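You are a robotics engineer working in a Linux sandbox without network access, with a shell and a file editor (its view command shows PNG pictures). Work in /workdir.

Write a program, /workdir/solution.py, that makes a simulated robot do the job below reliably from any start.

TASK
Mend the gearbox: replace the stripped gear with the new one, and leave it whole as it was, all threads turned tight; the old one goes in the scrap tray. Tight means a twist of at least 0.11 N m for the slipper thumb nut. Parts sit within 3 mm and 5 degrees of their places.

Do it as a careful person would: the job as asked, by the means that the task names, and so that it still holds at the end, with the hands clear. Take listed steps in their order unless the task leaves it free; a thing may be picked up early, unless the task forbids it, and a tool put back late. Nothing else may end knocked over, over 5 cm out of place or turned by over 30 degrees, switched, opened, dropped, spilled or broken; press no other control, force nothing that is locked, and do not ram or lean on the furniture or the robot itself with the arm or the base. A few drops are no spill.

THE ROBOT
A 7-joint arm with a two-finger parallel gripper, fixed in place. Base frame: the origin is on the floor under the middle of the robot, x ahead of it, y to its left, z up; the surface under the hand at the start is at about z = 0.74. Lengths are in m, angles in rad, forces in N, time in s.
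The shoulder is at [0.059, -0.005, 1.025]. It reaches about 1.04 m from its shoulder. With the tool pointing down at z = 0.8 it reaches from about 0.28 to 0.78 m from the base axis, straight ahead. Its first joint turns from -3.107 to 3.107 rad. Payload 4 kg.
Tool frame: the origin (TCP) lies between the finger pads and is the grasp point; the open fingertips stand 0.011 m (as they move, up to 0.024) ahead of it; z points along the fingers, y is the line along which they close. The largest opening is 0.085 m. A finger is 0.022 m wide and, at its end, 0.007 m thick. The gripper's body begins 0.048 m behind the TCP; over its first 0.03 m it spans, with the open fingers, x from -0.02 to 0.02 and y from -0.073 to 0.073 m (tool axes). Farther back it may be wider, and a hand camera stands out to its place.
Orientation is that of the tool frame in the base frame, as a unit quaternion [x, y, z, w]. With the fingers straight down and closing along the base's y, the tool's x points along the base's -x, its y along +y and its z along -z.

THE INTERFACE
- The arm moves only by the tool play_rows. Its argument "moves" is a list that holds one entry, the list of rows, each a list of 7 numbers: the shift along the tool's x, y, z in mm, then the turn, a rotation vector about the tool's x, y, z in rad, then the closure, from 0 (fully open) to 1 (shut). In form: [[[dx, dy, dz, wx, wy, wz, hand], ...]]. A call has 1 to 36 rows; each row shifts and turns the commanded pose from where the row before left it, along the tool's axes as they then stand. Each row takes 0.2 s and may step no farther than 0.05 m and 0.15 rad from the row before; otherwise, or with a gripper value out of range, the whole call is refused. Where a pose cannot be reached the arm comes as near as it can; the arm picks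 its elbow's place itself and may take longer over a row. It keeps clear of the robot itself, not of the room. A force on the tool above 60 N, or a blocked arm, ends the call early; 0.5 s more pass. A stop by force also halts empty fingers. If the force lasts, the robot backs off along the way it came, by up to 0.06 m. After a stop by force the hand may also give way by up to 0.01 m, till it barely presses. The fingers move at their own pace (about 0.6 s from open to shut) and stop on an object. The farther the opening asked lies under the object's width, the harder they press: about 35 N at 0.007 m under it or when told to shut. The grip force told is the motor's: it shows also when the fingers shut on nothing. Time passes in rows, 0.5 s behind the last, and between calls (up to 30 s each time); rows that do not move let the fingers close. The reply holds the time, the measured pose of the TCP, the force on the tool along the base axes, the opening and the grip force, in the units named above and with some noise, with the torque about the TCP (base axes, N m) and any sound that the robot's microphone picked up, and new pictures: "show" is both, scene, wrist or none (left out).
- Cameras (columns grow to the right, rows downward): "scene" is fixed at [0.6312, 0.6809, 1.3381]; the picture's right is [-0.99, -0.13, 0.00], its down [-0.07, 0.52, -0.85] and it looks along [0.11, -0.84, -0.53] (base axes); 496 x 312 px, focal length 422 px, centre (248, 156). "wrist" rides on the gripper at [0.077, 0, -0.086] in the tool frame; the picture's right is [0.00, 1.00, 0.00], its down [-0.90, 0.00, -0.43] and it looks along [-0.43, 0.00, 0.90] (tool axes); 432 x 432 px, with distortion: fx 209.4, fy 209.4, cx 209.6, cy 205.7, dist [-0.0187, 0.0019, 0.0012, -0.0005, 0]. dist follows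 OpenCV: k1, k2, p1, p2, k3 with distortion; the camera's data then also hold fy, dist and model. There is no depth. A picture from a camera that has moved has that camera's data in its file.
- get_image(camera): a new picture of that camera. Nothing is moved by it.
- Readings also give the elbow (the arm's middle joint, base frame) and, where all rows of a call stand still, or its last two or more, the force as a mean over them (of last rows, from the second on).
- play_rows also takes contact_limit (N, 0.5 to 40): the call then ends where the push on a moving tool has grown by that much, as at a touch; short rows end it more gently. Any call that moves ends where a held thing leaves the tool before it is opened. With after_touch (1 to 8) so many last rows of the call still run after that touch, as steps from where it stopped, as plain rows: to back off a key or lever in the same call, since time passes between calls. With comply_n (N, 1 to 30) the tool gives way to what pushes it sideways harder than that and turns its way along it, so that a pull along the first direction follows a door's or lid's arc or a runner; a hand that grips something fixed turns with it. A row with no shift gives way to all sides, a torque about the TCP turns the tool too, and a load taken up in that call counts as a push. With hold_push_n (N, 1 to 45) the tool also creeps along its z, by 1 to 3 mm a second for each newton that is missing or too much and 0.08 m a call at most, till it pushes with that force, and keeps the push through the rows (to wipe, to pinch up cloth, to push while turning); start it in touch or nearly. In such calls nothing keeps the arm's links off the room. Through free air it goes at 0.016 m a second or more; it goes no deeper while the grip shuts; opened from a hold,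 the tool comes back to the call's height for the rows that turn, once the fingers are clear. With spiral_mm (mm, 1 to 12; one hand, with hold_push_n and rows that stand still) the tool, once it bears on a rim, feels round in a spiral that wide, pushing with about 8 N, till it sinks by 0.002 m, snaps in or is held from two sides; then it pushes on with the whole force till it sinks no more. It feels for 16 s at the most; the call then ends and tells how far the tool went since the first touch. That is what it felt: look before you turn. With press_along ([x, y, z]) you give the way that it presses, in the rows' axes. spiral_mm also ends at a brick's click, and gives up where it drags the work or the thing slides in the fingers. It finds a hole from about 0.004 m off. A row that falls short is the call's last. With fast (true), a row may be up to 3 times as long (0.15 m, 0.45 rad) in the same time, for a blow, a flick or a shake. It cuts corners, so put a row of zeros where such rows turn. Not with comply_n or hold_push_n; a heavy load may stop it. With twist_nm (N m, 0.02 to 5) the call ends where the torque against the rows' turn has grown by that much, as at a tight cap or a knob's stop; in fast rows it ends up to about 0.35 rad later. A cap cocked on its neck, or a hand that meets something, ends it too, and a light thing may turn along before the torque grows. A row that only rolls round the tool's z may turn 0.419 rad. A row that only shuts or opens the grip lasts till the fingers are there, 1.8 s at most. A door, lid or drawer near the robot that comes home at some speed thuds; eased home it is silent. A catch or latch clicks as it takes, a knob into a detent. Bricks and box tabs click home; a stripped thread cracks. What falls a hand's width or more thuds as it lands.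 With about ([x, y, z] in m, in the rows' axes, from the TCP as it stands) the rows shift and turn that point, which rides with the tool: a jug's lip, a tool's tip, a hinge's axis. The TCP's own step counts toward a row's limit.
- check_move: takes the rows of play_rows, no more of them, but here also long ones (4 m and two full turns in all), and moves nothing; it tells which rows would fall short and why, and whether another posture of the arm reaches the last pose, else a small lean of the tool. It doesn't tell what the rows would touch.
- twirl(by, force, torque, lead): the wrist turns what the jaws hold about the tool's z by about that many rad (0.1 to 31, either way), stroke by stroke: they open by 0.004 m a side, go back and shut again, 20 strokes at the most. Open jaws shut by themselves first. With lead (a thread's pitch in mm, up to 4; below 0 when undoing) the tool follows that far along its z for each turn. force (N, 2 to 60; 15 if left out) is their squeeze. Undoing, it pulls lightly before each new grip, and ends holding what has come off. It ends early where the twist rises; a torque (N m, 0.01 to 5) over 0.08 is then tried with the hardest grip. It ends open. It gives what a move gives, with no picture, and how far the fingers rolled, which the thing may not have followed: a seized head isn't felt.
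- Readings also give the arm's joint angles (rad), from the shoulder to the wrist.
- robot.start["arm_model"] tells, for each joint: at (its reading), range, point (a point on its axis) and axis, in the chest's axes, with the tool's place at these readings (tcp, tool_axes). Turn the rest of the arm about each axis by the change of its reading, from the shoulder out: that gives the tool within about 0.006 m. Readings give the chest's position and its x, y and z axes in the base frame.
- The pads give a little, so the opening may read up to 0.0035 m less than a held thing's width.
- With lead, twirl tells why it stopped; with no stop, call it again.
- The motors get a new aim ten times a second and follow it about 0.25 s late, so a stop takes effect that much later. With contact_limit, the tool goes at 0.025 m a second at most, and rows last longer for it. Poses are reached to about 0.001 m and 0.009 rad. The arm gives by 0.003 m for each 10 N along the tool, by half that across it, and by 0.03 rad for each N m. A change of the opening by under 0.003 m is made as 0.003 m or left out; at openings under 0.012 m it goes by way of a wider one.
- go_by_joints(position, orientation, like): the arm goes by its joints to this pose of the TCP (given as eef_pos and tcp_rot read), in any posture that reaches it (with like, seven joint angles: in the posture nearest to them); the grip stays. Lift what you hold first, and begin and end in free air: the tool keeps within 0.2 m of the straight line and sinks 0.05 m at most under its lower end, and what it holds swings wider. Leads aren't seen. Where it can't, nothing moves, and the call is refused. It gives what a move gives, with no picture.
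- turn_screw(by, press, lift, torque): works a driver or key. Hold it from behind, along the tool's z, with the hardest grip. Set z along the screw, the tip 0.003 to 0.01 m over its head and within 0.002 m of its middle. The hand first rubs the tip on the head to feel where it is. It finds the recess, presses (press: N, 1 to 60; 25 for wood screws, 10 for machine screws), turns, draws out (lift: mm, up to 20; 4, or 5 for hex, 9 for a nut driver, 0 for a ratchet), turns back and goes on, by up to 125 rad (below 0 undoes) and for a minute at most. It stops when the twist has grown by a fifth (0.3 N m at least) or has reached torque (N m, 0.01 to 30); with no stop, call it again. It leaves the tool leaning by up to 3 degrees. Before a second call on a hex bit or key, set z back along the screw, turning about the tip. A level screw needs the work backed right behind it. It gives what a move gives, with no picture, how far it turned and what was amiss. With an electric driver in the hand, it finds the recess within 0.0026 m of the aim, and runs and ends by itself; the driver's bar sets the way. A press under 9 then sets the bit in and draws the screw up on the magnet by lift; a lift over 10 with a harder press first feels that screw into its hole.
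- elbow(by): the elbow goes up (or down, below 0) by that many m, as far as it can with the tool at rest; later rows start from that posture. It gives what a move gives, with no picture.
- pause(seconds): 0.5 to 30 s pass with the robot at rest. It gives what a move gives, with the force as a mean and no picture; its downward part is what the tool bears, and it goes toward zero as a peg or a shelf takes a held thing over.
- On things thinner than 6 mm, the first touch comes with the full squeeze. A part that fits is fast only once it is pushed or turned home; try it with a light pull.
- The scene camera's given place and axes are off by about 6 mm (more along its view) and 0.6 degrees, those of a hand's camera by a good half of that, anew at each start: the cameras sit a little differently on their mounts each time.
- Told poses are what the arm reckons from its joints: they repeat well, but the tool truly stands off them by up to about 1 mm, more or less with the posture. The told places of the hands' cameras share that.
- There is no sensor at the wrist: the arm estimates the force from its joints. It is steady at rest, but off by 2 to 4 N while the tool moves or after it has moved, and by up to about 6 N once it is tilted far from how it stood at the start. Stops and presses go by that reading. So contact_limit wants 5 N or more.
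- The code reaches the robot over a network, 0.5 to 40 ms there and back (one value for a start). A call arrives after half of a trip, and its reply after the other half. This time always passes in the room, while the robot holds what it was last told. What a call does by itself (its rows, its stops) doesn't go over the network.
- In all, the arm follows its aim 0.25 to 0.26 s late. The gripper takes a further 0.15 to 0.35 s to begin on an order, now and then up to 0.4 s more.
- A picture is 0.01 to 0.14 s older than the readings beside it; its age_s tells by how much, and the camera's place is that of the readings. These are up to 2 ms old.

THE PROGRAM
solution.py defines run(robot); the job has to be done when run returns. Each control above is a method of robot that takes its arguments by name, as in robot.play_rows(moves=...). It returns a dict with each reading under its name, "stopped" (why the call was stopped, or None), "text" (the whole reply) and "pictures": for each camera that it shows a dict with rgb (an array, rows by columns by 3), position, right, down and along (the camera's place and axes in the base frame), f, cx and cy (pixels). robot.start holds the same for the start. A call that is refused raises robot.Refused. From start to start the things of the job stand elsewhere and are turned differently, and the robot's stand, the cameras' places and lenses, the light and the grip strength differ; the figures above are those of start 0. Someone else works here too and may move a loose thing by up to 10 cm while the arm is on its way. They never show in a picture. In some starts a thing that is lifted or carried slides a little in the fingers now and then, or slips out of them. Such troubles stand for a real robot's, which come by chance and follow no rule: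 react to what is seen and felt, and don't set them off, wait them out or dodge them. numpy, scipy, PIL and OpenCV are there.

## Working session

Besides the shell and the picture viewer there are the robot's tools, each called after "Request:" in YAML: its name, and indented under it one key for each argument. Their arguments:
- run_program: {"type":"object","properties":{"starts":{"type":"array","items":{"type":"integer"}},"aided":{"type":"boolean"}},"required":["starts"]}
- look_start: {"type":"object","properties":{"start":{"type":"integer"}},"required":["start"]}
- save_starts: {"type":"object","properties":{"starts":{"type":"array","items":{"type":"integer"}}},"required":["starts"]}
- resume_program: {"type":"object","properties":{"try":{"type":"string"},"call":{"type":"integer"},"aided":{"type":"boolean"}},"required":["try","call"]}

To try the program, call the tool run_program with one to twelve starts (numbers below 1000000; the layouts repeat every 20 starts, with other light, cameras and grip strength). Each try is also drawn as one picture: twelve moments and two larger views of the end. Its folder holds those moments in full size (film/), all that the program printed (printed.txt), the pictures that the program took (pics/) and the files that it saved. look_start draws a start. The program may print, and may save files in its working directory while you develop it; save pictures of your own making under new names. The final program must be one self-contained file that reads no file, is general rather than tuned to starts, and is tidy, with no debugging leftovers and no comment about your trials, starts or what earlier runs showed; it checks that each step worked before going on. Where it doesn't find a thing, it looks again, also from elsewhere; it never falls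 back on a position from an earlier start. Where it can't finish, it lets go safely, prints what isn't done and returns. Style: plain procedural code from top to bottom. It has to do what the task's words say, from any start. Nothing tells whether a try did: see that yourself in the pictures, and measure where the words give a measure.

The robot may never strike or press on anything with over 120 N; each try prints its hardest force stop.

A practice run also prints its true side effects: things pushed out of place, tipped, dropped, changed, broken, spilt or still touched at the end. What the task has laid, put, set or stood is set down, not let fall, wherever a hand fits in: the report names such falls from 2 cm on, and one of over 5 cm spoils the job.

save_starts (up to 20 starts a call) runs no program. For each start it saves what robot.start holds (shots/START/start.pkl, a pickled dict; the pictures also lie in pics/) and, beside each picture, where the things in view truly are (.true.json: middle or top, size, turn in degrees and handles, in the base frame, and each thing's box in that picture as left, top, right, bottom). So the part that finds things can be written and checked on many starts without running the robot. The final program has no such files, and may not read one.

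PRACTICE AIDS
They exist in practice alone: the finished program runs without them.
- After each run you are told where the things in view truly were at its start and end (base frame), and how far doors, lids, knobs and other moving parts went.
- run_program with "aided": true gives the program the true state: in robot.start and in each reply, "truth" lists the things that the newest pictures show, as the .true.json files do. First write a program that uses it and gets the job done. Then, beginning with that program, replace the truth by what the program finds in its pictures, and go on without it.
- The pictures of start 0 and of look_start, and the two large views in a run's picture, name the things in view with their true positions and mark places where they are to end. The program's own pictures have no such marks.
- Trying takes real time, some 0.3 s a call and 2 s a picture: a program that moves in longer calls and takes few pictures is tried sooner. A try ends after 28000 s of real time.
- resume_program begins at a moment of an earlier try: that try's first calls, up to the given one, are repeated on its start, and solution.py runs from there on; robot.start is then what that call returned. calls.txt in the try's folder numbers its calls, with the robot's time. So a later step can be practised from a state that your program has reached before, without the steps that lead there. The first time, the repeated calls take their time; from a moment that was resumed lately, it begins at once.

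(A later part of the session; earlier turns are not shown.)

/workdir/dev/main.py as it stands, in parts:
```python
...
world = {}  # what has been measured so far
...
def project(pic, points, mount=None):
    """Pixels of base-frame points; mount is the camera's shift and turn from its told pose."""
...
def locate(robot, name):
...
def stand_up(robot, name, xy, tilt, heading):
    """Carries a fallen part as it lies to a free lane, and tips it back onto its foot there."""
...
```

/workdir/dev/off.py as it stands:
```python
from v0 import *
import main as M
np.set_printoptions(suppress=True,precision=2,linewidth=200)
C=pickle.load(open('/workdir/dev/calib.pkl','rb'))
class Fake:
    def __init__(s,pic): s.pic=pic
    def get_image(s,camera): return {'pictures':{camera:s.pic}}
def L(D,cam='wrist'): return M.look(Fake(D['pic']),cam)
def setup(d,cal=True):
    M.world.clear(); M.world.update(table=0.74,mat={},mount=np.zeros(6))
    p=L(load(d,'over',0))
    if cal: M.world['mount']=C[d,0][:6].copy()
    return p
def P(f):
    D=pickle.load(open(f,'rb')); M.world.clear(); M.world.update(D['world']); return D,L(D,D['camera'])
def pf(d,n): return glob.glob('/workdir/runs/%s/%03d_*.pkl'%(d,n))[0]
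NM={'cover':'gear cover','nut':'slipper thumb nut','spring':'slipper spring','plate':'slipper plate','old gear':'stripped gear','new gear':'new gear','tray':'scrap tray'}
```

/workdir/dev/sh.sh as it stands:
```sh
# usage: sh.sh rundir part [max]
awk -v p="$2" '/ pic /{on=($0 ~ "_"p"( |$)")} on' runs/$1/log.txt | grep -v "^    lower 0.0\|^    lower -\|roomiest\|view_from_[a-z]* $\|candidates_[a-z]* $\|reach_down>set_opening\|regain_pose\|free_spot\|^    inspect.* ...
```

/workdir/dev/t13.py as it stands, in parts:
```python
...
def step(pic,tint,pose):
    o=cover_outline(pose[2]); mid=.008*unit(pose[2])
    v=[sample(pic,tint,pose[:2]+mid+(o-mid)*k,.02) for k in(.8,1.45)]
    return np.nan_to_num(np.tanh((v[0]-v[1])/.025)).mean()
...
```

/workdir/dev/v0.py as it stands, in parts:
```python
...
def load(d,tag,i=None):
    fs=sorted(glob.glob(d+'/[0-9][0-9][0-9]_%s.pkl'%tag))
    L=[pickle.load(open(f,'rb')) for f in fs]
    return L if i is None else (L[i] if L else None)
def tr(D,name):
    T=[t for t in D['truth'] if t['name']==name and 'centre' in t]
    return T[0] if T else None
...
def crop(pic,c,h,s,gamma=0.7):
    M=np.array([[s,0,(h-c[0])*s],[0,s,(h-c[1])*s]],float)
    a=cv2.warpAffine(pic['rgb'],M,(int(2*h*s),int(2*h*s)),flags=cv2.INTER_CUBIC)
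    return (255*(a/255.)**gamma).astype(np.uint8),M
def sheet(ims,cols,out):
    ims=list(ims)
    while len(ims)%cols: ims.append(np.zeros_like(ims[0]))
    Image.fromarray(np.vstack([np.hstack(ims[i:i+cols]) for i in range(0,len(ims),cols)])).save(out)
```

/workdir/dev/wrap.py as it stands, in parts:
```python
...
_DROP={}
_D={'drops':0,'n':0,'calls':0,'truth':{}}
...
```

```bash
cd /workdir; for s in 150 153 155 140; do echo == $s; sed -n '/== nut put_on/,/== cover put_on/p' runs/028_start$s/log.txt | grep "twirl\|bear_down\|touch_down\|'nut \[" | sed "s/play_rows//; s/{'by.*}//; s/ F \[[^]]*\]//; s/put_on>//" | cut -c1-230; done; grep -h "heard" runs/02[678]_*/log.txt | sed "s/.*heard: \([a-z, ]*\).*/\1/" | sort | uniq -c; cd dev; python3 - <<'E'
from off import *
from main import *
ims=[]
for f in sorted(glob.glob('/workdir/runs/028_start143/*inspect-view_from_newgear.pkl')+glob.glob('/workdir/runs/028_start140/*inspect-view_from_newgear.pkl')):
    D,p=P(f); t=tr(D,'new gear')
    if t: print(f[14:30],t['tilt']); ims.append(crop(D['pic'],project(p,np.array(t['centre'])),45,3)[0])
sheet(ims,6,'/workdir/m1.png')
E
```

```text
== 150
#308  touch_down>move {'contact_limit': 6} t 656.7 p [0.5911, 0.0019, 0.874] Tz 0.22 o 0.0192 g 38.0 ['touch']
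#309  touch_down>move {'contact_limit': 6} t 658.0 p [0.591, 0.0018, 0.8738] Tz 0.22 o 0.0192 g 37.9 ['touch']
    touch_down 1.8
#310  bear_down {'hold_push_n': 6} t 660.5 p [0.5899, 0.0015, 0.8713] Tz 0.2 o 0.0192 g 37.9 
#311 twirl tighten_nut>twirl  t 719.7 p [0.5899, -0.0003, 0.8705] Tz 0.19 o 0.0296 g 0.0 ['fingers rolled: 13.003', 'strokes: 6']
#317 twirl tighten_nut>twirl  t 786.2 p [0.5899, 0.0004, 0.8696] Tz 0.15 o 0.0296 g 0.1 ['fingers rolled: 13.003', 'strokes: 6']
#323 twirl tighten_nut>twirl  t 859.8 p [0.5904, -0.0, 0.8686] Tz 0.24 o 0.0296 g 0.1 ['fingers rolled: 11.938', 'strokes: 7', 'stopped: the twist at the wrist rose to the torque asked for']
#329 twirl tighten_nut>twirl  t 881.8 p [0.5899, -0.0001, 0.8672] Tz 0.17 o 0.0296 g 0.1 ['fingers rolled: 0.035', 'strokes: 2', 'stopped: the twist at the wrist rose to the torque asked for']
#335 pic 055 wrist put_on-on_gearbox_nut ['nut [0.59, 0.0, 0.847] 38.0 0']
== 153
#244 pic 043 wrist on_gearbox_nut ['nut [0.514, 0.178, 0.745] -175.0 0']
#263  touch_down>move {'contact_limit': 6} t 616.5 p [0.5901, 0.049, 0.8715] Tz 0.02 o 0.02 g 38.5 ['touch']
    touch_down -0.4
#264  bear_down {'hold_push_n': 6} t 619.0 p [0.5901, 0.049, 0.8714] Tz 0.03 o 0.02 g 39.0 
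#265 twirl tighten_nut>twirl  t 678.2 p [0.591, 0.0491, 0.8704] Tz -0.08 o 0.0304 g 0.0 ['fingers rolled: 13.003', 'strokes: 6']
#271 twirl tighten_nut>twirl  t 745.6 p [0.5902, 0.0494, 0.8694] Tz -0.24 o 0.0296 g 0.1 ['fingers rolled: 13.003', 'strokes: 6']
#277 twirl tighten_nut>twirl  t 819.9 p [0.5897, 0.0496, 0.8691] Tz -0.26 o 0.0296 g 0.0 ['fingers rolled: 12.043', 'strokes: 7', 'stopped: the twist at the wrist rose to the torque asked for']
#283 twirl tighten_nut>twirl  t 842.8 p [0.5902, 0.0497, 0.867] Tz -0.11 o 0.0304 g 0.0 ['fingers rolled: 0.035', 'strokes: 2', 'stopped: the twist at the wrist rose to the torque asked for']
#289 pic 047 wrist put_on-on_gearbox_nut ['nut [0.59, 0.05, 0.847] 149.0 0']
== 155
#260  touch_down>move {'contact_limit': 6} t 573.5 p [0.69, 0.0471, 0.8713] Tz 0.08 o 0.0192 g 32.8 ['touch']
    touch_down -0.5
#261  bear_down {'hold_push_n': 6} t 576.0 p [0.6902, 0.0466, 0.8712] Tz -0.08 o 0.0192 g 33.1 
#262 twirl tighten_nut>twirl  t 634.8 p [0.69, 0.0494, 0.8699] Tz 0.09 o 0.0296 g 0.0 ['fingers rolled: 13.003', 'strokes: 5']
#268 twirl tighten_nut>twirl  t 701.0 p [0.69, 0.0497, 0.8701] Tz 0.04 o 0.0296 g 0.1 ['fingers rolled: 13.003', 'strokes: 5']
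#274 twirl tighten_nut>twirl  t 774.2 p [0.6898, 0.0494, 0.8678] Tz 0.15 o 0.0296 g 0.1 ['fingers rolled: 11.903', 'strokes: 6', 'stopped: the twist at the wrist rose to the torque asked for']
#280 twirl tighten_nut>twirl  t 796.9 p [0.6897, 0.0489, 0.8674] Tz -0.05 o 0.0304 g 0.0 ['fingers rolled: 0.384', 'strokes: 2', 'stopped: the twist at the wrist rose to the torque asked for']
#286 pic 046 wrist put_on-on_gearbox_nut ['nut [0.69, 0.05, 0.847] 81.0 0']
== 140
#282  touch_down>move {'contact_limit': 6} t 643.5 p [0.7396, -0.001, 0.8715] Tz 0.45 o 0.0192 g 29.8 ['touch']
    touch_down -0.6
#283  bear_down {'hold_push_n': 6} t 646.0 p [0.7395, -0.001, 0.8714] Tz 0.46 o 0.0192 g 29.3 
#284 twirl tighten_nut>twirl  t 704.8 p [0.7395, -0.0004, 0.8711] Tz 0.31 o 0.0296 g 0.0 ['fingers rolled: 13.003', 'strokes: 5']
#290 twirl tighten_nut>twirl  t 771.3 p [0.7398, 0.0002, 0.8696] Tz 0.3 o 0.0296 g 0.1 ['fingers rolled: 13.003', 'strokes: 5']
#296 twirl tighten_nut>twirl  t 845.1 p [0.7393, -0.0002, 0.8676] Tz 0.31 o 0.0304 g 0.0 ['fingers rolled: 11.903', 'strokes: 6', 'stopped: the twist at the wrist rose to the torque asked for']
#302 twirl tighten_nut>twirl  t 867.6 p [0.7398, -0.0001, 0.8673] Tz 0.35 o 0.0296 g 0.0 ['fingers rolled: 0.035', 'strokes: 2', 'stopped: the twist at the wrist rose to the torque asked for']
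#308 pic 050 wrist put_on-on_gearbox_nut ['nut [0.74, 0.0, 0.847] 96.0 0']
     36 pop
     31 snap
     54 thud
028_start140/029 0
028_start140/030 0
028_start140/032 0
028_start140/033 0
028_start140/036 0
028_start143/037 0
028_start143/038 0
028_start143/040 180
028_start143/041 180
```

View /workdir/m1.png

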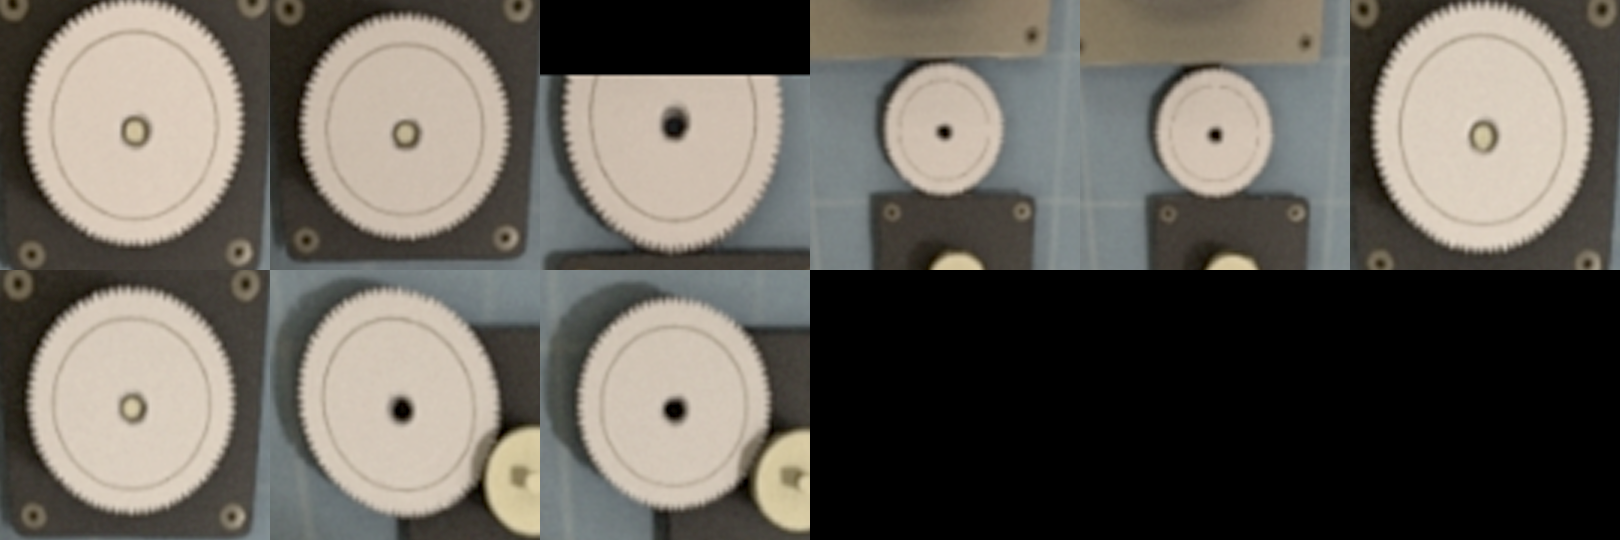

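```bash
cd /workdir; cp dev/main.py dev/main_v3.py; cat > dev/x7.py <<'E'
_DROP.update({'cover':.008,'nut':.025,'spring':.02,'plate':.02,'old gear':.0,'new gear':.0,'max':2,'seed':3,'vertical':.3})
_handle=handle
def handle(robot,name,step):
    if name=='nut' and step.__name__=='put_on' and _D['rng'].random()<.35:
        world.update({"blocked": [], "upside down": False}); _D['part']='nut'
        try:
            f=locate(robot,name); stand_up(robot,name,f['xy'],np.pi,f['heading']); print('FLIPPED')
        except Setback as e: print('flip failed',e)
    _handle(robot,name,step)
E
cat dev/main.py dev/wrap.py dev/x7.py > solution.py
```

```text
(no output)
```

Request:
run_program:
  starts: [160,161,162,163,165,168,169,171,174,176,177,178]
  aided: true

```text
start 160: the program ran to its end; ended at 920 s after 348 calls; force stops 0; side effects: none; picture: runs/029_start160/film.png
truly, at the start (base frame, m): new gear middle [0.725, 0.155, 0.761], turned -90.0 degrees; slipper plate middle [0.74, 0.0, 0.823], turned -90.0 degrees; slipper thumb nut middle [0.74, 0.0, 0.847], turned -90.0 degrees; gear cover middle [0.74, -0.008, 0.828], turned -90.0 degrees; stripped gear middle [0.74, 0.0, 0.815], turned -90.0 degrees; scrap tray top [0.73, -0.185, 0.744], turned -90.0 degrees; scrap tray middle [0.73, -0.185, 0.754], turned -90.0 degrees
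truly, at the end (base frame, m): new gear middle [0.74, 0.0, 0.815], turned -90.0 degrees; slipper plate middle [0.74, 0.0, 0.823], turned -90.0 degrees; slipper thumb nut middle [0.74, 0.0, 0.847], turned -23.0 degrees; gear cover middle [0.74, -0.008, 0.828], turned -89.0 degrees; stripped gear middle [0.732, -0.185, 0.747], turned -90.0 degrees; scrap tray top [0.73, -0.185, 0.744], turned -90.0 degrees; scrap tray middle [0.73, -0.185, 0.754], turned -90.0 degrees
DROP 84 nut park [-97.  93.  45.] [([-99.0, 91.0, 5.0], 0)]
nut: it isn't in the fingers
DROP 108 nut park [ -0.  -1. 150.] [([-75.0, 27.0, 5.0], 0)]
nut: it isn't in the fingers
The gearbox is mended.

start 161: the program ran to its end; ended at 1007 s after 385 calls; force stops 0; side effects: none; picture: runs/029_start161/film.png
truly, at the start (base frame, m): new gear middle [0.625, 0.055, 0.761], turned -90.0 degrees; slipper plate middle [0.64, -0.1, 0.823], turned -90.0 degrees; slipper thumb nut middle [0.64, -0.1, 0.847], turned -90.0 degrees; gear cover middle [0.64, -0.108, 0.828], turned -90.0 degrees; stripped gear middle [0.64, -0.1, 0.815], turned -90.0 degrees; scrap tray top [0.63, -0.285, 0.744], turned -90.0 degrees
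truly, at the end (base frame, m): new gear middle [0.64, -0.1, 0.815], turned -90.0 degrees; slipper plate middle [0.64, -0.1, 0.823], turned -164.0 degrees; slipper spring middle [0.639, -0.1, 0.835], turned -90.0 degrees; slipper thumb nut middle [0.64, -0.1, 0.847], turned 100.0 degrees; gear cover middle [0.64, -0.108, 0.828], turned -91.0 degrees; stripped gear middle [0.632, -0.286, 0.747], turned -90.0 degrees; scrap tray top [0.63, -0.285, 0.744], turned -90.0 degrees; scrap tray middle [0.63, -0.285, 0.754], turned -90.0 degrees
DROP 192 plate put_on [-67.  36. 150.] [([-116.0, 62.0, 5.0], 0)]
plate: it isn't in the fingers
DROP 217 plate put_on [ -0.   0. 151.] [([-79.0, 38.0, 6.0], 180)]
plate: it isn't in the fingers
The gearbox is mended.

start 162: the program ran to its end; ended at 927 s after 359 calls; force stops 0; side effects: none; picture: runs/029_start162/film.png
truly, at the start (base frame, m): new gear middle [0.575, 0.055, 0.761], turned -90.0 degrees; slipper plate middle [0.59, -0.1, 0.823], turned -90.0 degrees; slipper thumb nut middle [0.59, -0.1, 0.847], turned -90.0 degrees; gear cover middle [0.59, -0.108, 0.828], turned -90.0 degrees; stripped gear middle [0.59, -0.1, 0.815], turned -90.0 degrees; scrap tray top [0.58, -0.285, 0.744], turned -90.0 degrees; scrap tray middle [0.58, -0.285, 0.754], turned -90.0 degrees
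truly, at the end (base frame, m): new gear middle [0.59, -0.1, 0.815], turned -90.0 degrees; slipper plate middle [0.59, -0.1, 0.823], turned 17.0 degrees; slipper spring middle [0.589, -0.101, 0.835], turned -90.0 degrees; slipper thumb nut middle [0.59, -0.1, 0.847], turned 96.0 degrees; gear cover middle [0.59, -0.108, 0.828], turned -88.0 degrees; stripped gear middle [0.581, -0.286, 0.747], turned -90.0 degrees; scrap tray middle [0.58, -0.285, 0.754], turned -90.0 degrees; leaflet middle [0.837, -0.196, 0.873], turned -97.0 degrees
DROP 97 spring park [  0.   0. 149.] [([-0.0, 0.0, 95.0], 0)]
spring: it isn't in the fingers
DROP 128 plate park [-92. -36. 151.] [([-56.0, -38.0, 9.0], 16)]
plate: it isn't in the fingers
plate: the fingers didn't get hold of it
The gearbox is mended.

start 163: the program ran to its end; ended at 1091 s after 427 calls; force stops 0; side effects: none; picture: runs/029_start163/film.png
truly, at the start (base frame, m): new gear middle [0.725, 0.105, 0.761], turned -90.0 degrees; slipper plate middle [0.74, -0.05, 0.823], turned -90.0 degrees; slipper thumb nut middle [0.74, -0.05, 0.847], turned -90.0 degrees; gear cover middle [0.74, -0.058, 0.828], turned -90.0 degrees; stripped gear middle [0.74, -0.05, 0.815], turned -90.0 degrees; scrap tray top [0.73, -0.235, 0.744], turned -90.0 degrees
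truly, at the end (base frame, m): new gear middle [0.74, -0.05, 0.815], turned -89.0 degrees; slipper plate middle [0.74, -0.05, 0.823], turned -90.0 degrees; slipper thumb nut middle [0.74, -0.05, 0.847], turned 98.0 degrees; gear cover middle [0.74, -0.058, 0.828], turned -90.0 degrees; stripped gear middle [0.73, -0.235, 0.747], turned -90.0 degrees; scrap tray top [0.73, -0.235, 0.744], turned -90.0 degrees; scrap tray middle [0.73, -0.235, 0.754], turned -90.0 degrees
DROP 100 spring park [-72. -15. 150.] [([-83.0, -38.0, 6.0], 90)]
spring: it isn't in the fingers
DROP 138 spring park [-131.  -24.  149.] [([-95.0, -32.0, 6.0], 90)]
spring: it isn't in the fingers
The gearbox is mended.

start 165: the program ran to its end; ended at 703 s after 322 calls; force stops 0; side effects: none; picture: runs/029_start165/film.png
truly, at the start (base frame, m): new gear middle [0.625, 0.105, 0.761], turned -90.0 degrees; slipper plate middle [0.64, -0.05, 0.823], turned -90.0 degrees; slipper thumb nut middle [0.64, -0.05, 0.847], turned -90.0 degrees; gear cover middle [0.64, -0.058, 0.828], turned -90.0 degrees; stripped gear middle [0.64, -0.05, 0.815], turned -90.0 degrees; scrap tray top [0.63, -0.235, 0.744], turned -90.0 degrees; scrap tray middle [0.63, -0.235, 0.754], turned -90.0 degrees
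truly, at the end (base frame, m): new gear middle [0.625, 0.105, 0.761], turned -90.0 degrees; slipper plate middle [0.64, -0.05, 0.823], turned -90.0 degrees; slipper spring middle [0.64, -0.05, 0.836], turned -90.0 degrees; slipper thumb nut middle [0.517, -0.051, 0.75], turned -101.0 degrees; gear cover middle [0.516, -0.111, 0.767], turned -91.0 degrees; stripped gear middle [0.64, -0.05, 0.815], turned -90.0 degrees; scrap tray top [0.63, -0.235, 0.744], turned -90.0 degrees; scrap tray middle [0.63, -0.235, 0.754], turned -90.0 degrees
DROP 83 nut park [-58.  51. 150.] [([-125.0, -13.0, 10.0], 90)]
nut: it isn't in the fingers
nut: the fingers can't get round it
nut: the fingers can't get round it
nut: the fingers can't get round it
nut: the fingers can't get round it
nut: the fingers can't get round it
nut: the fingers can't get round it
nut: the fingers can't get round it
Stopped: no success with the nut in 8 tries. Not done: park the nut, park the spring, park the plate, scrap the old gear, put on the new gear, put on the plate, put on the spring, put on the nut, put on the cover

start 168: the program ran to its end; ended at 832 s after 542 calls; force stops 0; side effects: none; picture: runs/029_start168/film.png
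truly, at the start (base frame, m): new gear middle [0.725, 0.205, 0.761], turned -90.0 degrees; slipper plate middle [0.74, 0.05, 0.823], turned -90.0 degrees; slipper thumb nut middle [0.74, 0.05, 0.847], turned -90.0 degrees; gear cover middle [0.74, 0.042, 0.828], turned -90.0 degrees; stripped gear middle [0.74, 0.05, 0.815], turned -90.0 degrees; scrap tray top [0.635, 0.083, 0.744], turned -84.0 degrees
truly, at the end (base frame, m): new gear middle [0.725, 0.205, 0.761], turned -90.0 degrees; slipper plate middle [0.74, 0.05, 0.823], turned -90.0 degrees; slipper spring middle [0.74, 0.05, 0.835], turned -90.0 degrees; slipper thumb nut middle [0.69, 0.038, 0.756], turned 96.0 degrees; gear cover middle [0.611, -0.062, 0.767], turned -87.0 degrees; stripped gear middle [0.74, 0.05, 0.815], turned -90.0 degrees; scrap tray top [0.635, 0.083, 0.744], turned -84.0 degrees; scrap tray middle [0.635, 0.083, 0.754], turned -84.0 degrees
DROP 79 nut park [-73. -13. 150.] [([-50.0, -13.0, 16.0], 89)]
nut: it isn't in the fingers
nut: the nut wasn't found
nut: the nut wasn't found
nut: the nut wasn't found
nut: the nut wasn't found
nut: the nut wasn't found
nut: the nut wasn't found
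nut: the nut wasn't found
Stopped: no success with the nut in 8 tries. Not done: park the nut, park the spring, park the plate, scrap the old gear, put on the new gear, put on the plate, put on the spring, put on the nut, put on the cover

start 169: the program ran to its end; ended at 1219 s after 497 calls; force stops 0; side effects: none; picture: runs/029_start169/film.png
truly, at the start (base frame, m): new gear middle [0.725, 0.105, 0.761], turned -90.0 degrees; slipper plate middle [0.74, -0.05, 0.823], turned -90.0 degrees; slipper thumb nut middle [0.74, -0.05, 0.847], turned -90.0 degrees; gear cover middle [0.74, -0.058, 0.828], turned -90.0 degrees; stripped gear middle [0.74, -0.05, 0.815], turned -90.0 degrees; scrap tray top [0.73, -0.235, 0.744], turned -90.0 degrees
truly, at the end (base frame, m): new gear middle [0.74, -0.05, 0.815], turned -90.0 degrees; slipper plate middle [0.74, -0.05, 0.823], turned -90.0 degrees; slipper thumb nut middle [0.74, -0.05, 0.847], turned 97.0 degrees; gear cover middle [0.74, -0.058, 0.828], turned -90.0 degrees; stripped gear middle [0.73, -0.236, 0.747], turned -90.0 degrees; scrap tray top [0.73, -0.235, 0.744], turned -90.0 degrees; scrap tray middle [0.73, -0.235, 0.754], turned -90.0 degrees
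DROP 198 plate put_on [-175.   83.   93.] [([-174.0, 84.0, 5.0], 0)]
plate: it isn't in the fingers
FLIPPED
nut: it slides over the thread, so it is upside down
DROP 423 cover put_on [ -0.  -0. 183.] [([-5.0, -7.0, 113.0], 23)]
cover: it isn't in the fingers
cover: the fingers didn't get hold of it
cover: the fingers didn't get hold of it
cover: the fingers didn't get hold of it
cover: the fingers didn't get hold of it
cover: it doesn't go down to its seat
The gearbox is mended.

start 171: the program ran to its end; ended at 1051 s after 423 calls; force stops 0; side effects: none; picture: runs/029_start171/film.png
truly, at the start (base frame, m): new gear middle [0.575, 0.055, 0.761], turned -90.0 degrees; slipper plate middle [0.59, -0.1, 0.823], turned -90.0 degrees; slipper spring middle [0.59, -0.1, 0.835], turned -90.0 degrees; slipper thumb nut middle [0.59, -0.1, 0.847], turned -90.0 degrees; gear cover middle [0.59, -0.108, 0.828], turned -90.0 degrees; stripped gear middle [0.59, -0.1, 0.815], turned -90.0 degrees; scrap tray top [0.58, -0.285, 0.744], turned -90.0 degrees
truly, at the end (base frame, m): new gear middle [0.59, -0.1, 0.815], turned -90.0 degrees; slipper plate middle [0.59, -0.1, 0.823], turned -163.0 degrees; slipper spring middle [0.59, -0.101, 0.835], turned -91.0 degrees; slipper thumb nut middle [0.59, -0.1, 0.847], turned 98.0 degrees; gear cover middle [0.59, -0.108, 0.828], turned -89.0 degrees; stripped gear middle [0.579, -0.285, 0.747], turned -91.0 degrees; scrap tray top [0.58, -0.285, 0.744], turned -90.0 degrees; scrap tray middle [0.58, -0.285, 0.754], turned -90.0 degrees; leaflet middle [0.841, -0.131, 0.873], turned -109.0 degrees
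DROP 117 plate park [-121.   99.  152.] [([-69.0, 68.0, 6.0], 180)]
plate: it isn't in the fingers
DROP 210 plate park [-136.  110.  151.] [([-95.0, 79.0, 5.0], 0)]
plate: it isn't in the fingers
The gearbox is mended.

start 174: the program ran to its end; ended at 1287 s after 558 calls; force stops 0; side effects: none; picture: runs/029_start174/film.png
truly, at the start (base frame, m): new gear middle [0.675, 0.205, 0.761], turned -90.0 degrees; slipper plate middle [0.69, 0.05, 0.823], turned -90.0 degrees; slipper thumb nut middle [0.69, 0.05, 0.847], turned -90.0 degrees; gear cover middle [0.69, 0.042, 0.828], turned -90.0 degrees; stripped gear middle [0.69, 0.05, 0.815], turned -90.0 degrees; scrap tray top [0.776, 0.179, 0.744], turned 100.0 degrees
truly, at the end (base frame, m): new gear middle [0.69, 0.05, 0.815], turned -135.0 degrees; slipper plate middle [0.69, 0.05, 0.823], turned -90.0 degrees; slipper spring middle [0.691, 0.05, 0.835], turned -90.0 degrees; slipper thumb nut middle [0.69, 0.05, 0.847], turned -72.0 degrees; gear cover middle [0.69, 0.042, 0.828], turned -90.0 degrees; stripped gear middle [0.778, 0.179, 0.747], turned -90.0 degrees; scrap tray top [0.776, 0.179, 0.744], turned 100.0 degrees; scrap tray middle [0.776, 0.179, 0.754], turned 100.0 degrees
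plate: the fingers didn't get hold of it
DROP 257 nut put_on [ -0.   1. 150.] [([-107.0, -87.0, 10.0], 90)]
nut: it isn't in the fingers
nut: the fingers can't get round it
nut: the fingers can't get round it
nut: the fingers can't get round it
nut: the fingers can't get round it
DROP 460 nut put_on [-38. -12. 150.] [([-92.0, -32.0, 5.0], 0)]
nut: it isn't in the fingers
The gearbox is mended.

start 176: the program ran to its end; ended at 1071 s after 428 calls; force stops 0; side effects: none; picture: runs/029_start176/film.png
truly, at the start (base frame, m): new gear middle [0.725, 0.155, 0.761], turned -90.0 degrees; slipper plate middle [0.74, 0.0, 0.823], turned -90.0 degrees; slipper thumb nut middle [0.74, 0.0, 0.847], turned -90.0 degrees; gear cover middle [0.74, -0.008, 0.828], turned -90.0 degrees; stripped gear middle [0.74, 0.0, 0.815], turned -90.0 degrees; scrap tray top [0.73, -0.185, 0.744], turned -90.0 degrees
truly, at the end (base frame, m): new gear middle [0.74, 0.0, 0.815], turned -90.0 degrees; slipper plate middle [0.74, 0.0, 0.823], turned -90.0 degrees; slipper thumb nut middle [0.74, 0.0, 0.847], turned 131.0 degrees; gear cover middle [0.74, -0.008, 0.828], turned -90.0 degrees; stripped gear middle [0.731, -0.184, 0.747], turned -90.0 degrees; scrap tray top [0.73, -0.185, 0.744], turned -90.0 degrees; scrap tray middle [0.73, -0.185, 0.754], turned -90.0 degrees
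DROP 105 nut park [-87. -43. 154.] [([-62.0, 9.0, 5.0], 180)]
nut: it isn't in the fingers
DROP 136 nut park [-106.  141.  155.] [([-96.0, 126.0, 5.0], 180)]
nut: it isn't in the fingers
FLIPPED
The gearbox is mended.

start 177: the program ran to its end; ended at 1868 s after 933 calls; force stops 0; side effects: none; picture: runs/029_start177/film.png
truly, at the start (base frame, m): new gear middle [0.675, 0.205, 0.761], turned -90.0 degrees; slipper plate middle [0.69, 0.05, 0.823], turned -90.0 degrees; slipper thumb nut middle [0.69, 0.05, 0.847], turned -90.0 degrees; gear cover middle [0.69, 0.042, 0.828], turned -90.0 degrees; stripped gear middle [0.69, 0.05, 0.815], turned -90.0 degrees; scrap tray top [0.68, -0.135, 0.744], turned -90.0 degrees
truly, at the end (base frame, m): new gear middle [0.69, 0.05, 0.815], turned -90.0 degrees; slipper plate middle [0.69, 0.05, 0.823], turned 35.0 degrees; slipper spring middle [0.689, 0.051, 0.835], turned -90.0 degrees; slipper thumb nut middle [0.69, 0.05, 0.847], turned -83.0 degrees; gear cover middle [0.69, 0.042, 0.828], turned -90.0 degrees; stripped gear middle [0.682, -0.136, 0.747], turned -90.0 degrees; scrap tray top [0.68, -0.135, 0.744], turned -90.0 degrees; scrap tray middle [0.68, -0.135, 0.754], turned -90.0 degrees
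plate: it isn't in the fingers
DROP 142 plate park [-31.  24. 150.] [([-57.0, 46.0, 10.0], 16)]
plate: it isn't in the fingers
plate: the fingers didn't get hold of it
plate: the fingers didn't get hold of it
DROP 235 plate park [ -82. -124.  155.] [([-76.0, -116.0, 5.0], 0)]
plate: it isn't in the fingers
flip failed it isn't in the fingers
nut: the nut wasn't found
The gearbox is mended.

start 178: the program ran to its end; ended at 1160 s after 471 calls; force stops 0; side effects: none; picture: runs/029_start178/film.png
truly, at the start (base frame, m): new gear middle [0.625, 0.205, 0.761], turned -90.0 degrees; slipper plate middle [0.64, 0.05, 0.823], turned -90.0 degrees; slipper thumb nut middle [0.64, 0.05, 0.847], turned -90.0 degrees; gear cover middle [0.64, 0.042, 0.828], turned -90.0 degrees; stripped gear middle [0.64, 0.05, 0.815], turned -90.0 degrees; scrap tray top [0.63, -0.135, 0.744], turned -90.0 degrees; scrap tray middle [0.63, -0.135, 0.754], turned -90.0 degrees
truly, at the end (base frame, m): new gear middle [0.64, 0.05, 0.815], turned -90.0 degrees; slipper plate middle [0.64, 0.05, 0.823], turned -90.0 degrees; slipper spring middle [0.639, 0.049, 0.835], turned -91.0 degrees; slipper thumb nut middle [0.64, 0.05, 0.847], turned 37.0 degrees; gear cover middle [0.64, 0.042, 0.828], turned -91.0 degrees; stripped gear middle [0.629, -0.134, 0.747], turned -90.0 degrees; scrap tray top [0.63, -0.135, 0.744], turned -90.0 degrees; scrap tray middle [0.63, -0.135, 0.754], turned -90.0 degrees; leaflet middle [0.852, 0.042, 0.873], turned -104.0 degrees
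DROP 83 nut park [-63.  45. 150.] [([-176.0, 84.0, 10.0], 90)]
nut: it isn't in the fingers
DROP 166 nut park [-37.   9. 150.] [([-97.0, 25.0, 5.0], 180)]
nut: it isn't in the fingers
FLIPPED
The gearbox is mended.
```

```bash
cd /workdir; diff -q dev/main.py dev/main_v3.py; for s in 165 174; do echo == $s; sed -n '/DROP/,$p' runs/029_start$s/log.txt | grep -v "go_by\|lower -\|lower 0\|on_gearbox>\|candidates_nut $\|on_gearbox False\|view_from_nut $\|^    inspect.*fit\|room_on_mat_nut $\|on_gearbox_nut $" | sed "s/play_rows//; s/ Tz [-0-9.]*//; s/{'contact_limit': .}//; s/pick_up>//; s/stand_up>//; s/'foot': 0.0, //" | cut -c1-150 | sed -n 1,30p; done
```

```text
== 165
   DROP [([-125.0, -13.0, 10.0], 90)]
   !! #83 check_hold it isn't in the fingers [0.5812, -0.0, 0.8903] 0.0312 0.0 the held thing left the tool []
#90 pic 018 wrist on_gearbox_nut ['spring [0.64, -0.05, 0.836] -90.0 0', 'nut [0.514, -0.064, 0.75] -102.0 90']
    resting_pose nut {'xy': [514.3, -65.0], 'tilt': 90.0, 'heading': 172.5, 'fit': 499.9}
   lane (array([ 0.39, -0.07]), np.float64(1.5707963267948966))
    roomiest_yaw 3010.7
#118  approach>reach_down>set_opening  t 363.7 p [0.5139, -0.0644, 0.8051] F [0.9, 0.4, 3.9] o 0.036 g 0.6 
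#119  approach>reach_down>lower>move  t 365.2 p [0.5149, -0.0647, 0.7994] F [1.4, 0.4, 4.5] o 0.0364 g 0.6 ['touch']
#120  approach>reach_down>lower>move  t 366.9 p [0.5156, -0.0662, 0.7895] F [1.1, -1.4, 5.6] o 0.038 g 1.5 ['touch']
#121  approach>reach_down>lower>move  t 368.2 p [0.5153, -0.0661, 0.7899] F [1.7, -1.2, 6.1] o 0.038 g 1.7 ['touch']
    lower 25.4
   !! #121 stand_up the fingers can't get round it [0.5153, -0.0661, 0.7899] 0.038 1.7 stopped in row 4: the force on the tool changed by as much as w
#126 pic 027 wrist on_gearbox_nut ['nut [0.517, -0.051, 0.75] -101.0 90']
    resting_pose nut {'xy': [516.8, -52.8], 'tilt': 90.0, 'heading': 172.5, 'fit': 508.1}
   lane (array([ 0.38, -0.05]), np.float64(1.5707963267948966))
    roomiest_yaw 3010.7
#155  approach>reach_down>set_opening  t 418.6 p [0.5164, -0.0519, 0.8864] F [2.3, -0.2, 0.4] o 0.0328 g 0.0 
#156  approach>reach_down>lower>move  t 425.0 p [0.5156, -0.0515, 0.7813] F [0.2, 0.7, 1.8] o 0.0328 g 0.1 ['touch']
#157  approach>reach_down>lower>move  t 426.1 p [0.5154, -0.0513, 0.7813] F [0.1, 0.5, 1.7] o 0.0328 g 0.1 ['touch']
    lower 16.8
   !! #157 stand_up the fingers can't get round it [0.5154, -0.0513, 0.7813] 0.0328 0.1 stopped in row 3: the force on the tool changed by as much as 
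    resting_pose nut {'xy': [516.8, -52.8], 'tilt': 90.0, 'heading': 172.5, 'fit': 510.1}
   lane (array([ 0.39, -0.05]), np.float64(1.5707963267948966))
    roomiest_yaw 3010.7
#187  approach>reach_down>set_opening  t 472.0 p [0.5162, -0.0516, 0.8898] F [1.2, 0.2, -0.7] o 0.0328 g 0.0 
#188  approach>reach_down>lower>move  t 478.4 p [0.5157, -0.0514, 0.7815] F [1.1, -0.2, 1.3] o 0.0328 g 0.1 ['touch']
#189  approach>reach_down>lower>move  t 479.5 p [0.5161, -0.0514, 0.7814] F [1.0, -0.5, 1.4] o 0.0328 g 0.3 ['touch']
    lower 16.9
   !! #189 stand_up the fingers can't get round it [0.5161, -0.0514, 0.7814] 0.0328 0.3 stopped in row 3: the force on the tool changed by as much as 
    resting_pose nut {'xy': [516.8, -52.8], 'tilt': 90.0, 'heading': 172.5, 'fit': 508.0}
== 174
   DROP [([-107.0, -87.0, 10.0], 90)]
#257  put_on>travel>move  t 588.1 p [0.6905, 0.0507, 0.8904] F [1.9, -0.5, 0.9] o 0.0317 g 0.1 ['heard: thud']
   !! #257 check_hold it isn't in the fingers [0.6905, 0.0507, 0.8904] 0.0317 0.1 the held thing left the tool ['heard: thud']
#262 pic 046 wrist on_gearbox_nut ['nut [0.584, -0.037, 0.75] 114.0 90', 'cover [0.559, 0.009, 0.767] -93.0 0']
    inspect nut None
    resting_pose nut {'xy': [584.6, -36.9], 'tilt': 90.0, 'heading': 22.5, 'fit': 462.2}
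   lane (array([ 0.43, -0.04]), np.float64(1.5707963267948966))
    roomiest_yaw 3534.3
#296  approach>reach_down>set_opening  t 644.2 p [0.5847, -0.0361, 0.8034] F [-1.4, -1.5, 2.2] o 0.0328 g 0.1 
#297  approach>reach_down>lower>move  t 646.3 p [0.5847, -0.0371, 0.7854] F [-0.7, -2.0, 1.0] o 0.0328 g 0.1 ['touch']
#298  approach>reach_down>lower>move  t 647.5 p [0.5849, -0.037, 0.7852] F [0.9, -1.5, 3.3] o 0.0328 g 0.0 ['touch']
    lower 21.2
   !! #298 stand_up the fingers can't get round it [0.5849, -0.037, 0.7852] 0.0328 0.0 stopped in row 3: the force on the tool changed by as much as w
    resting_pose nut {'xy': [584.9, -37.3], 'tilt': 90.0, 'heading': 22.5, 'fit': 474.6}
   lane (array([ 0.43, -0.04]), np.float64(1.5707963267948966))
    roomiest_yaw 3534.3
#328  approach>reach_down>set_opening  t 697.2 p [0.5846, -0.0366, 0.8032] F [0.9, -1.3, 0.9] o 0.0328 g 0.1 
#329  approach>reach_down>lower>move  t 699.3 p [0.5853, -0.0371, 0.7847] F [0.6, -1.3, 1.1] o 0.0328 g 0.0 ['touch']
#330  approach>reach_down>lower>move  t 700.6 p [0.5852, -0.0365, 0.7809] F [0.6, -2.7, 3.5] o 0.0328 g 0.1 ['touch']
#331  approach>reach_down>lower>move  t 701.8 p [0.5856, -0.0368, 0.7808] F [0.3, -1.0, 3.4] o 0.0328 g 0.3 ['touch']
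    lower 16.8
   !! #331 stand_up the fingers can't get round it [0.5856, -0.0368, 0.7808] 0.0328 0.3 stopped in row 4: the force on the tool changed by as much as 
#336 pic 063 wrist on_gearbox_nut ['cover [0.558, 0.011, 0.767] -95.0 0']
    resting_pose nut {'xy': [584.6, -36.9], 'tilt': 90.0, 'heading': 22.5, 'fit': 465.7}
   lane (array([ 0.43, -0.04]), np.float64(1.5707963267948966))
    roomiest_yaw 3534.3
#361  approach>reach_down>set_opening  t 751.5 p [0.5841, -0.0355, 0.8033] F [-0.7, -0.6, 0.8] o 0.0328 g 0.0 
#362  approach>reach_down>lower>move  t 753.8 p [0.5841, -0.0367, 0.7808] F [-0.7, -1.3, 4.3] o 0.0328 g 0.4 ['touch']
#363  approach>reach_down>lower>move  t 755.0 p [0.5847, -0.037, 0.7808] F [-1.0, -1.9, 3.7] o 0.0328 g 0.5 ['touch']
    lower 16.8
```

```bash
cd /workdir/dev; python3 - <<'E'
from off import *
from main import *
ims=[]
for d,pat in (('029_start165','*how_it_lies-view_from_nut.pkl'),('029_start174','*how_it_lies-view_from_nut.pkl'),('029_start168','*candidates_nut.pkl')):
    fs=[f for f in sorted(glob.glob('/workdir/runs/%s/%s'%(d,pat))) if pickle.load(open(f,'rb'))['camera']=='wrist'][:3]
    for f in fs: ims.append(pickle.load(open(f,'rb'))['pic']['rgb'])
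sheet(ims,3,'/workdir/m1.png')
E
```

```text
(no output)
```

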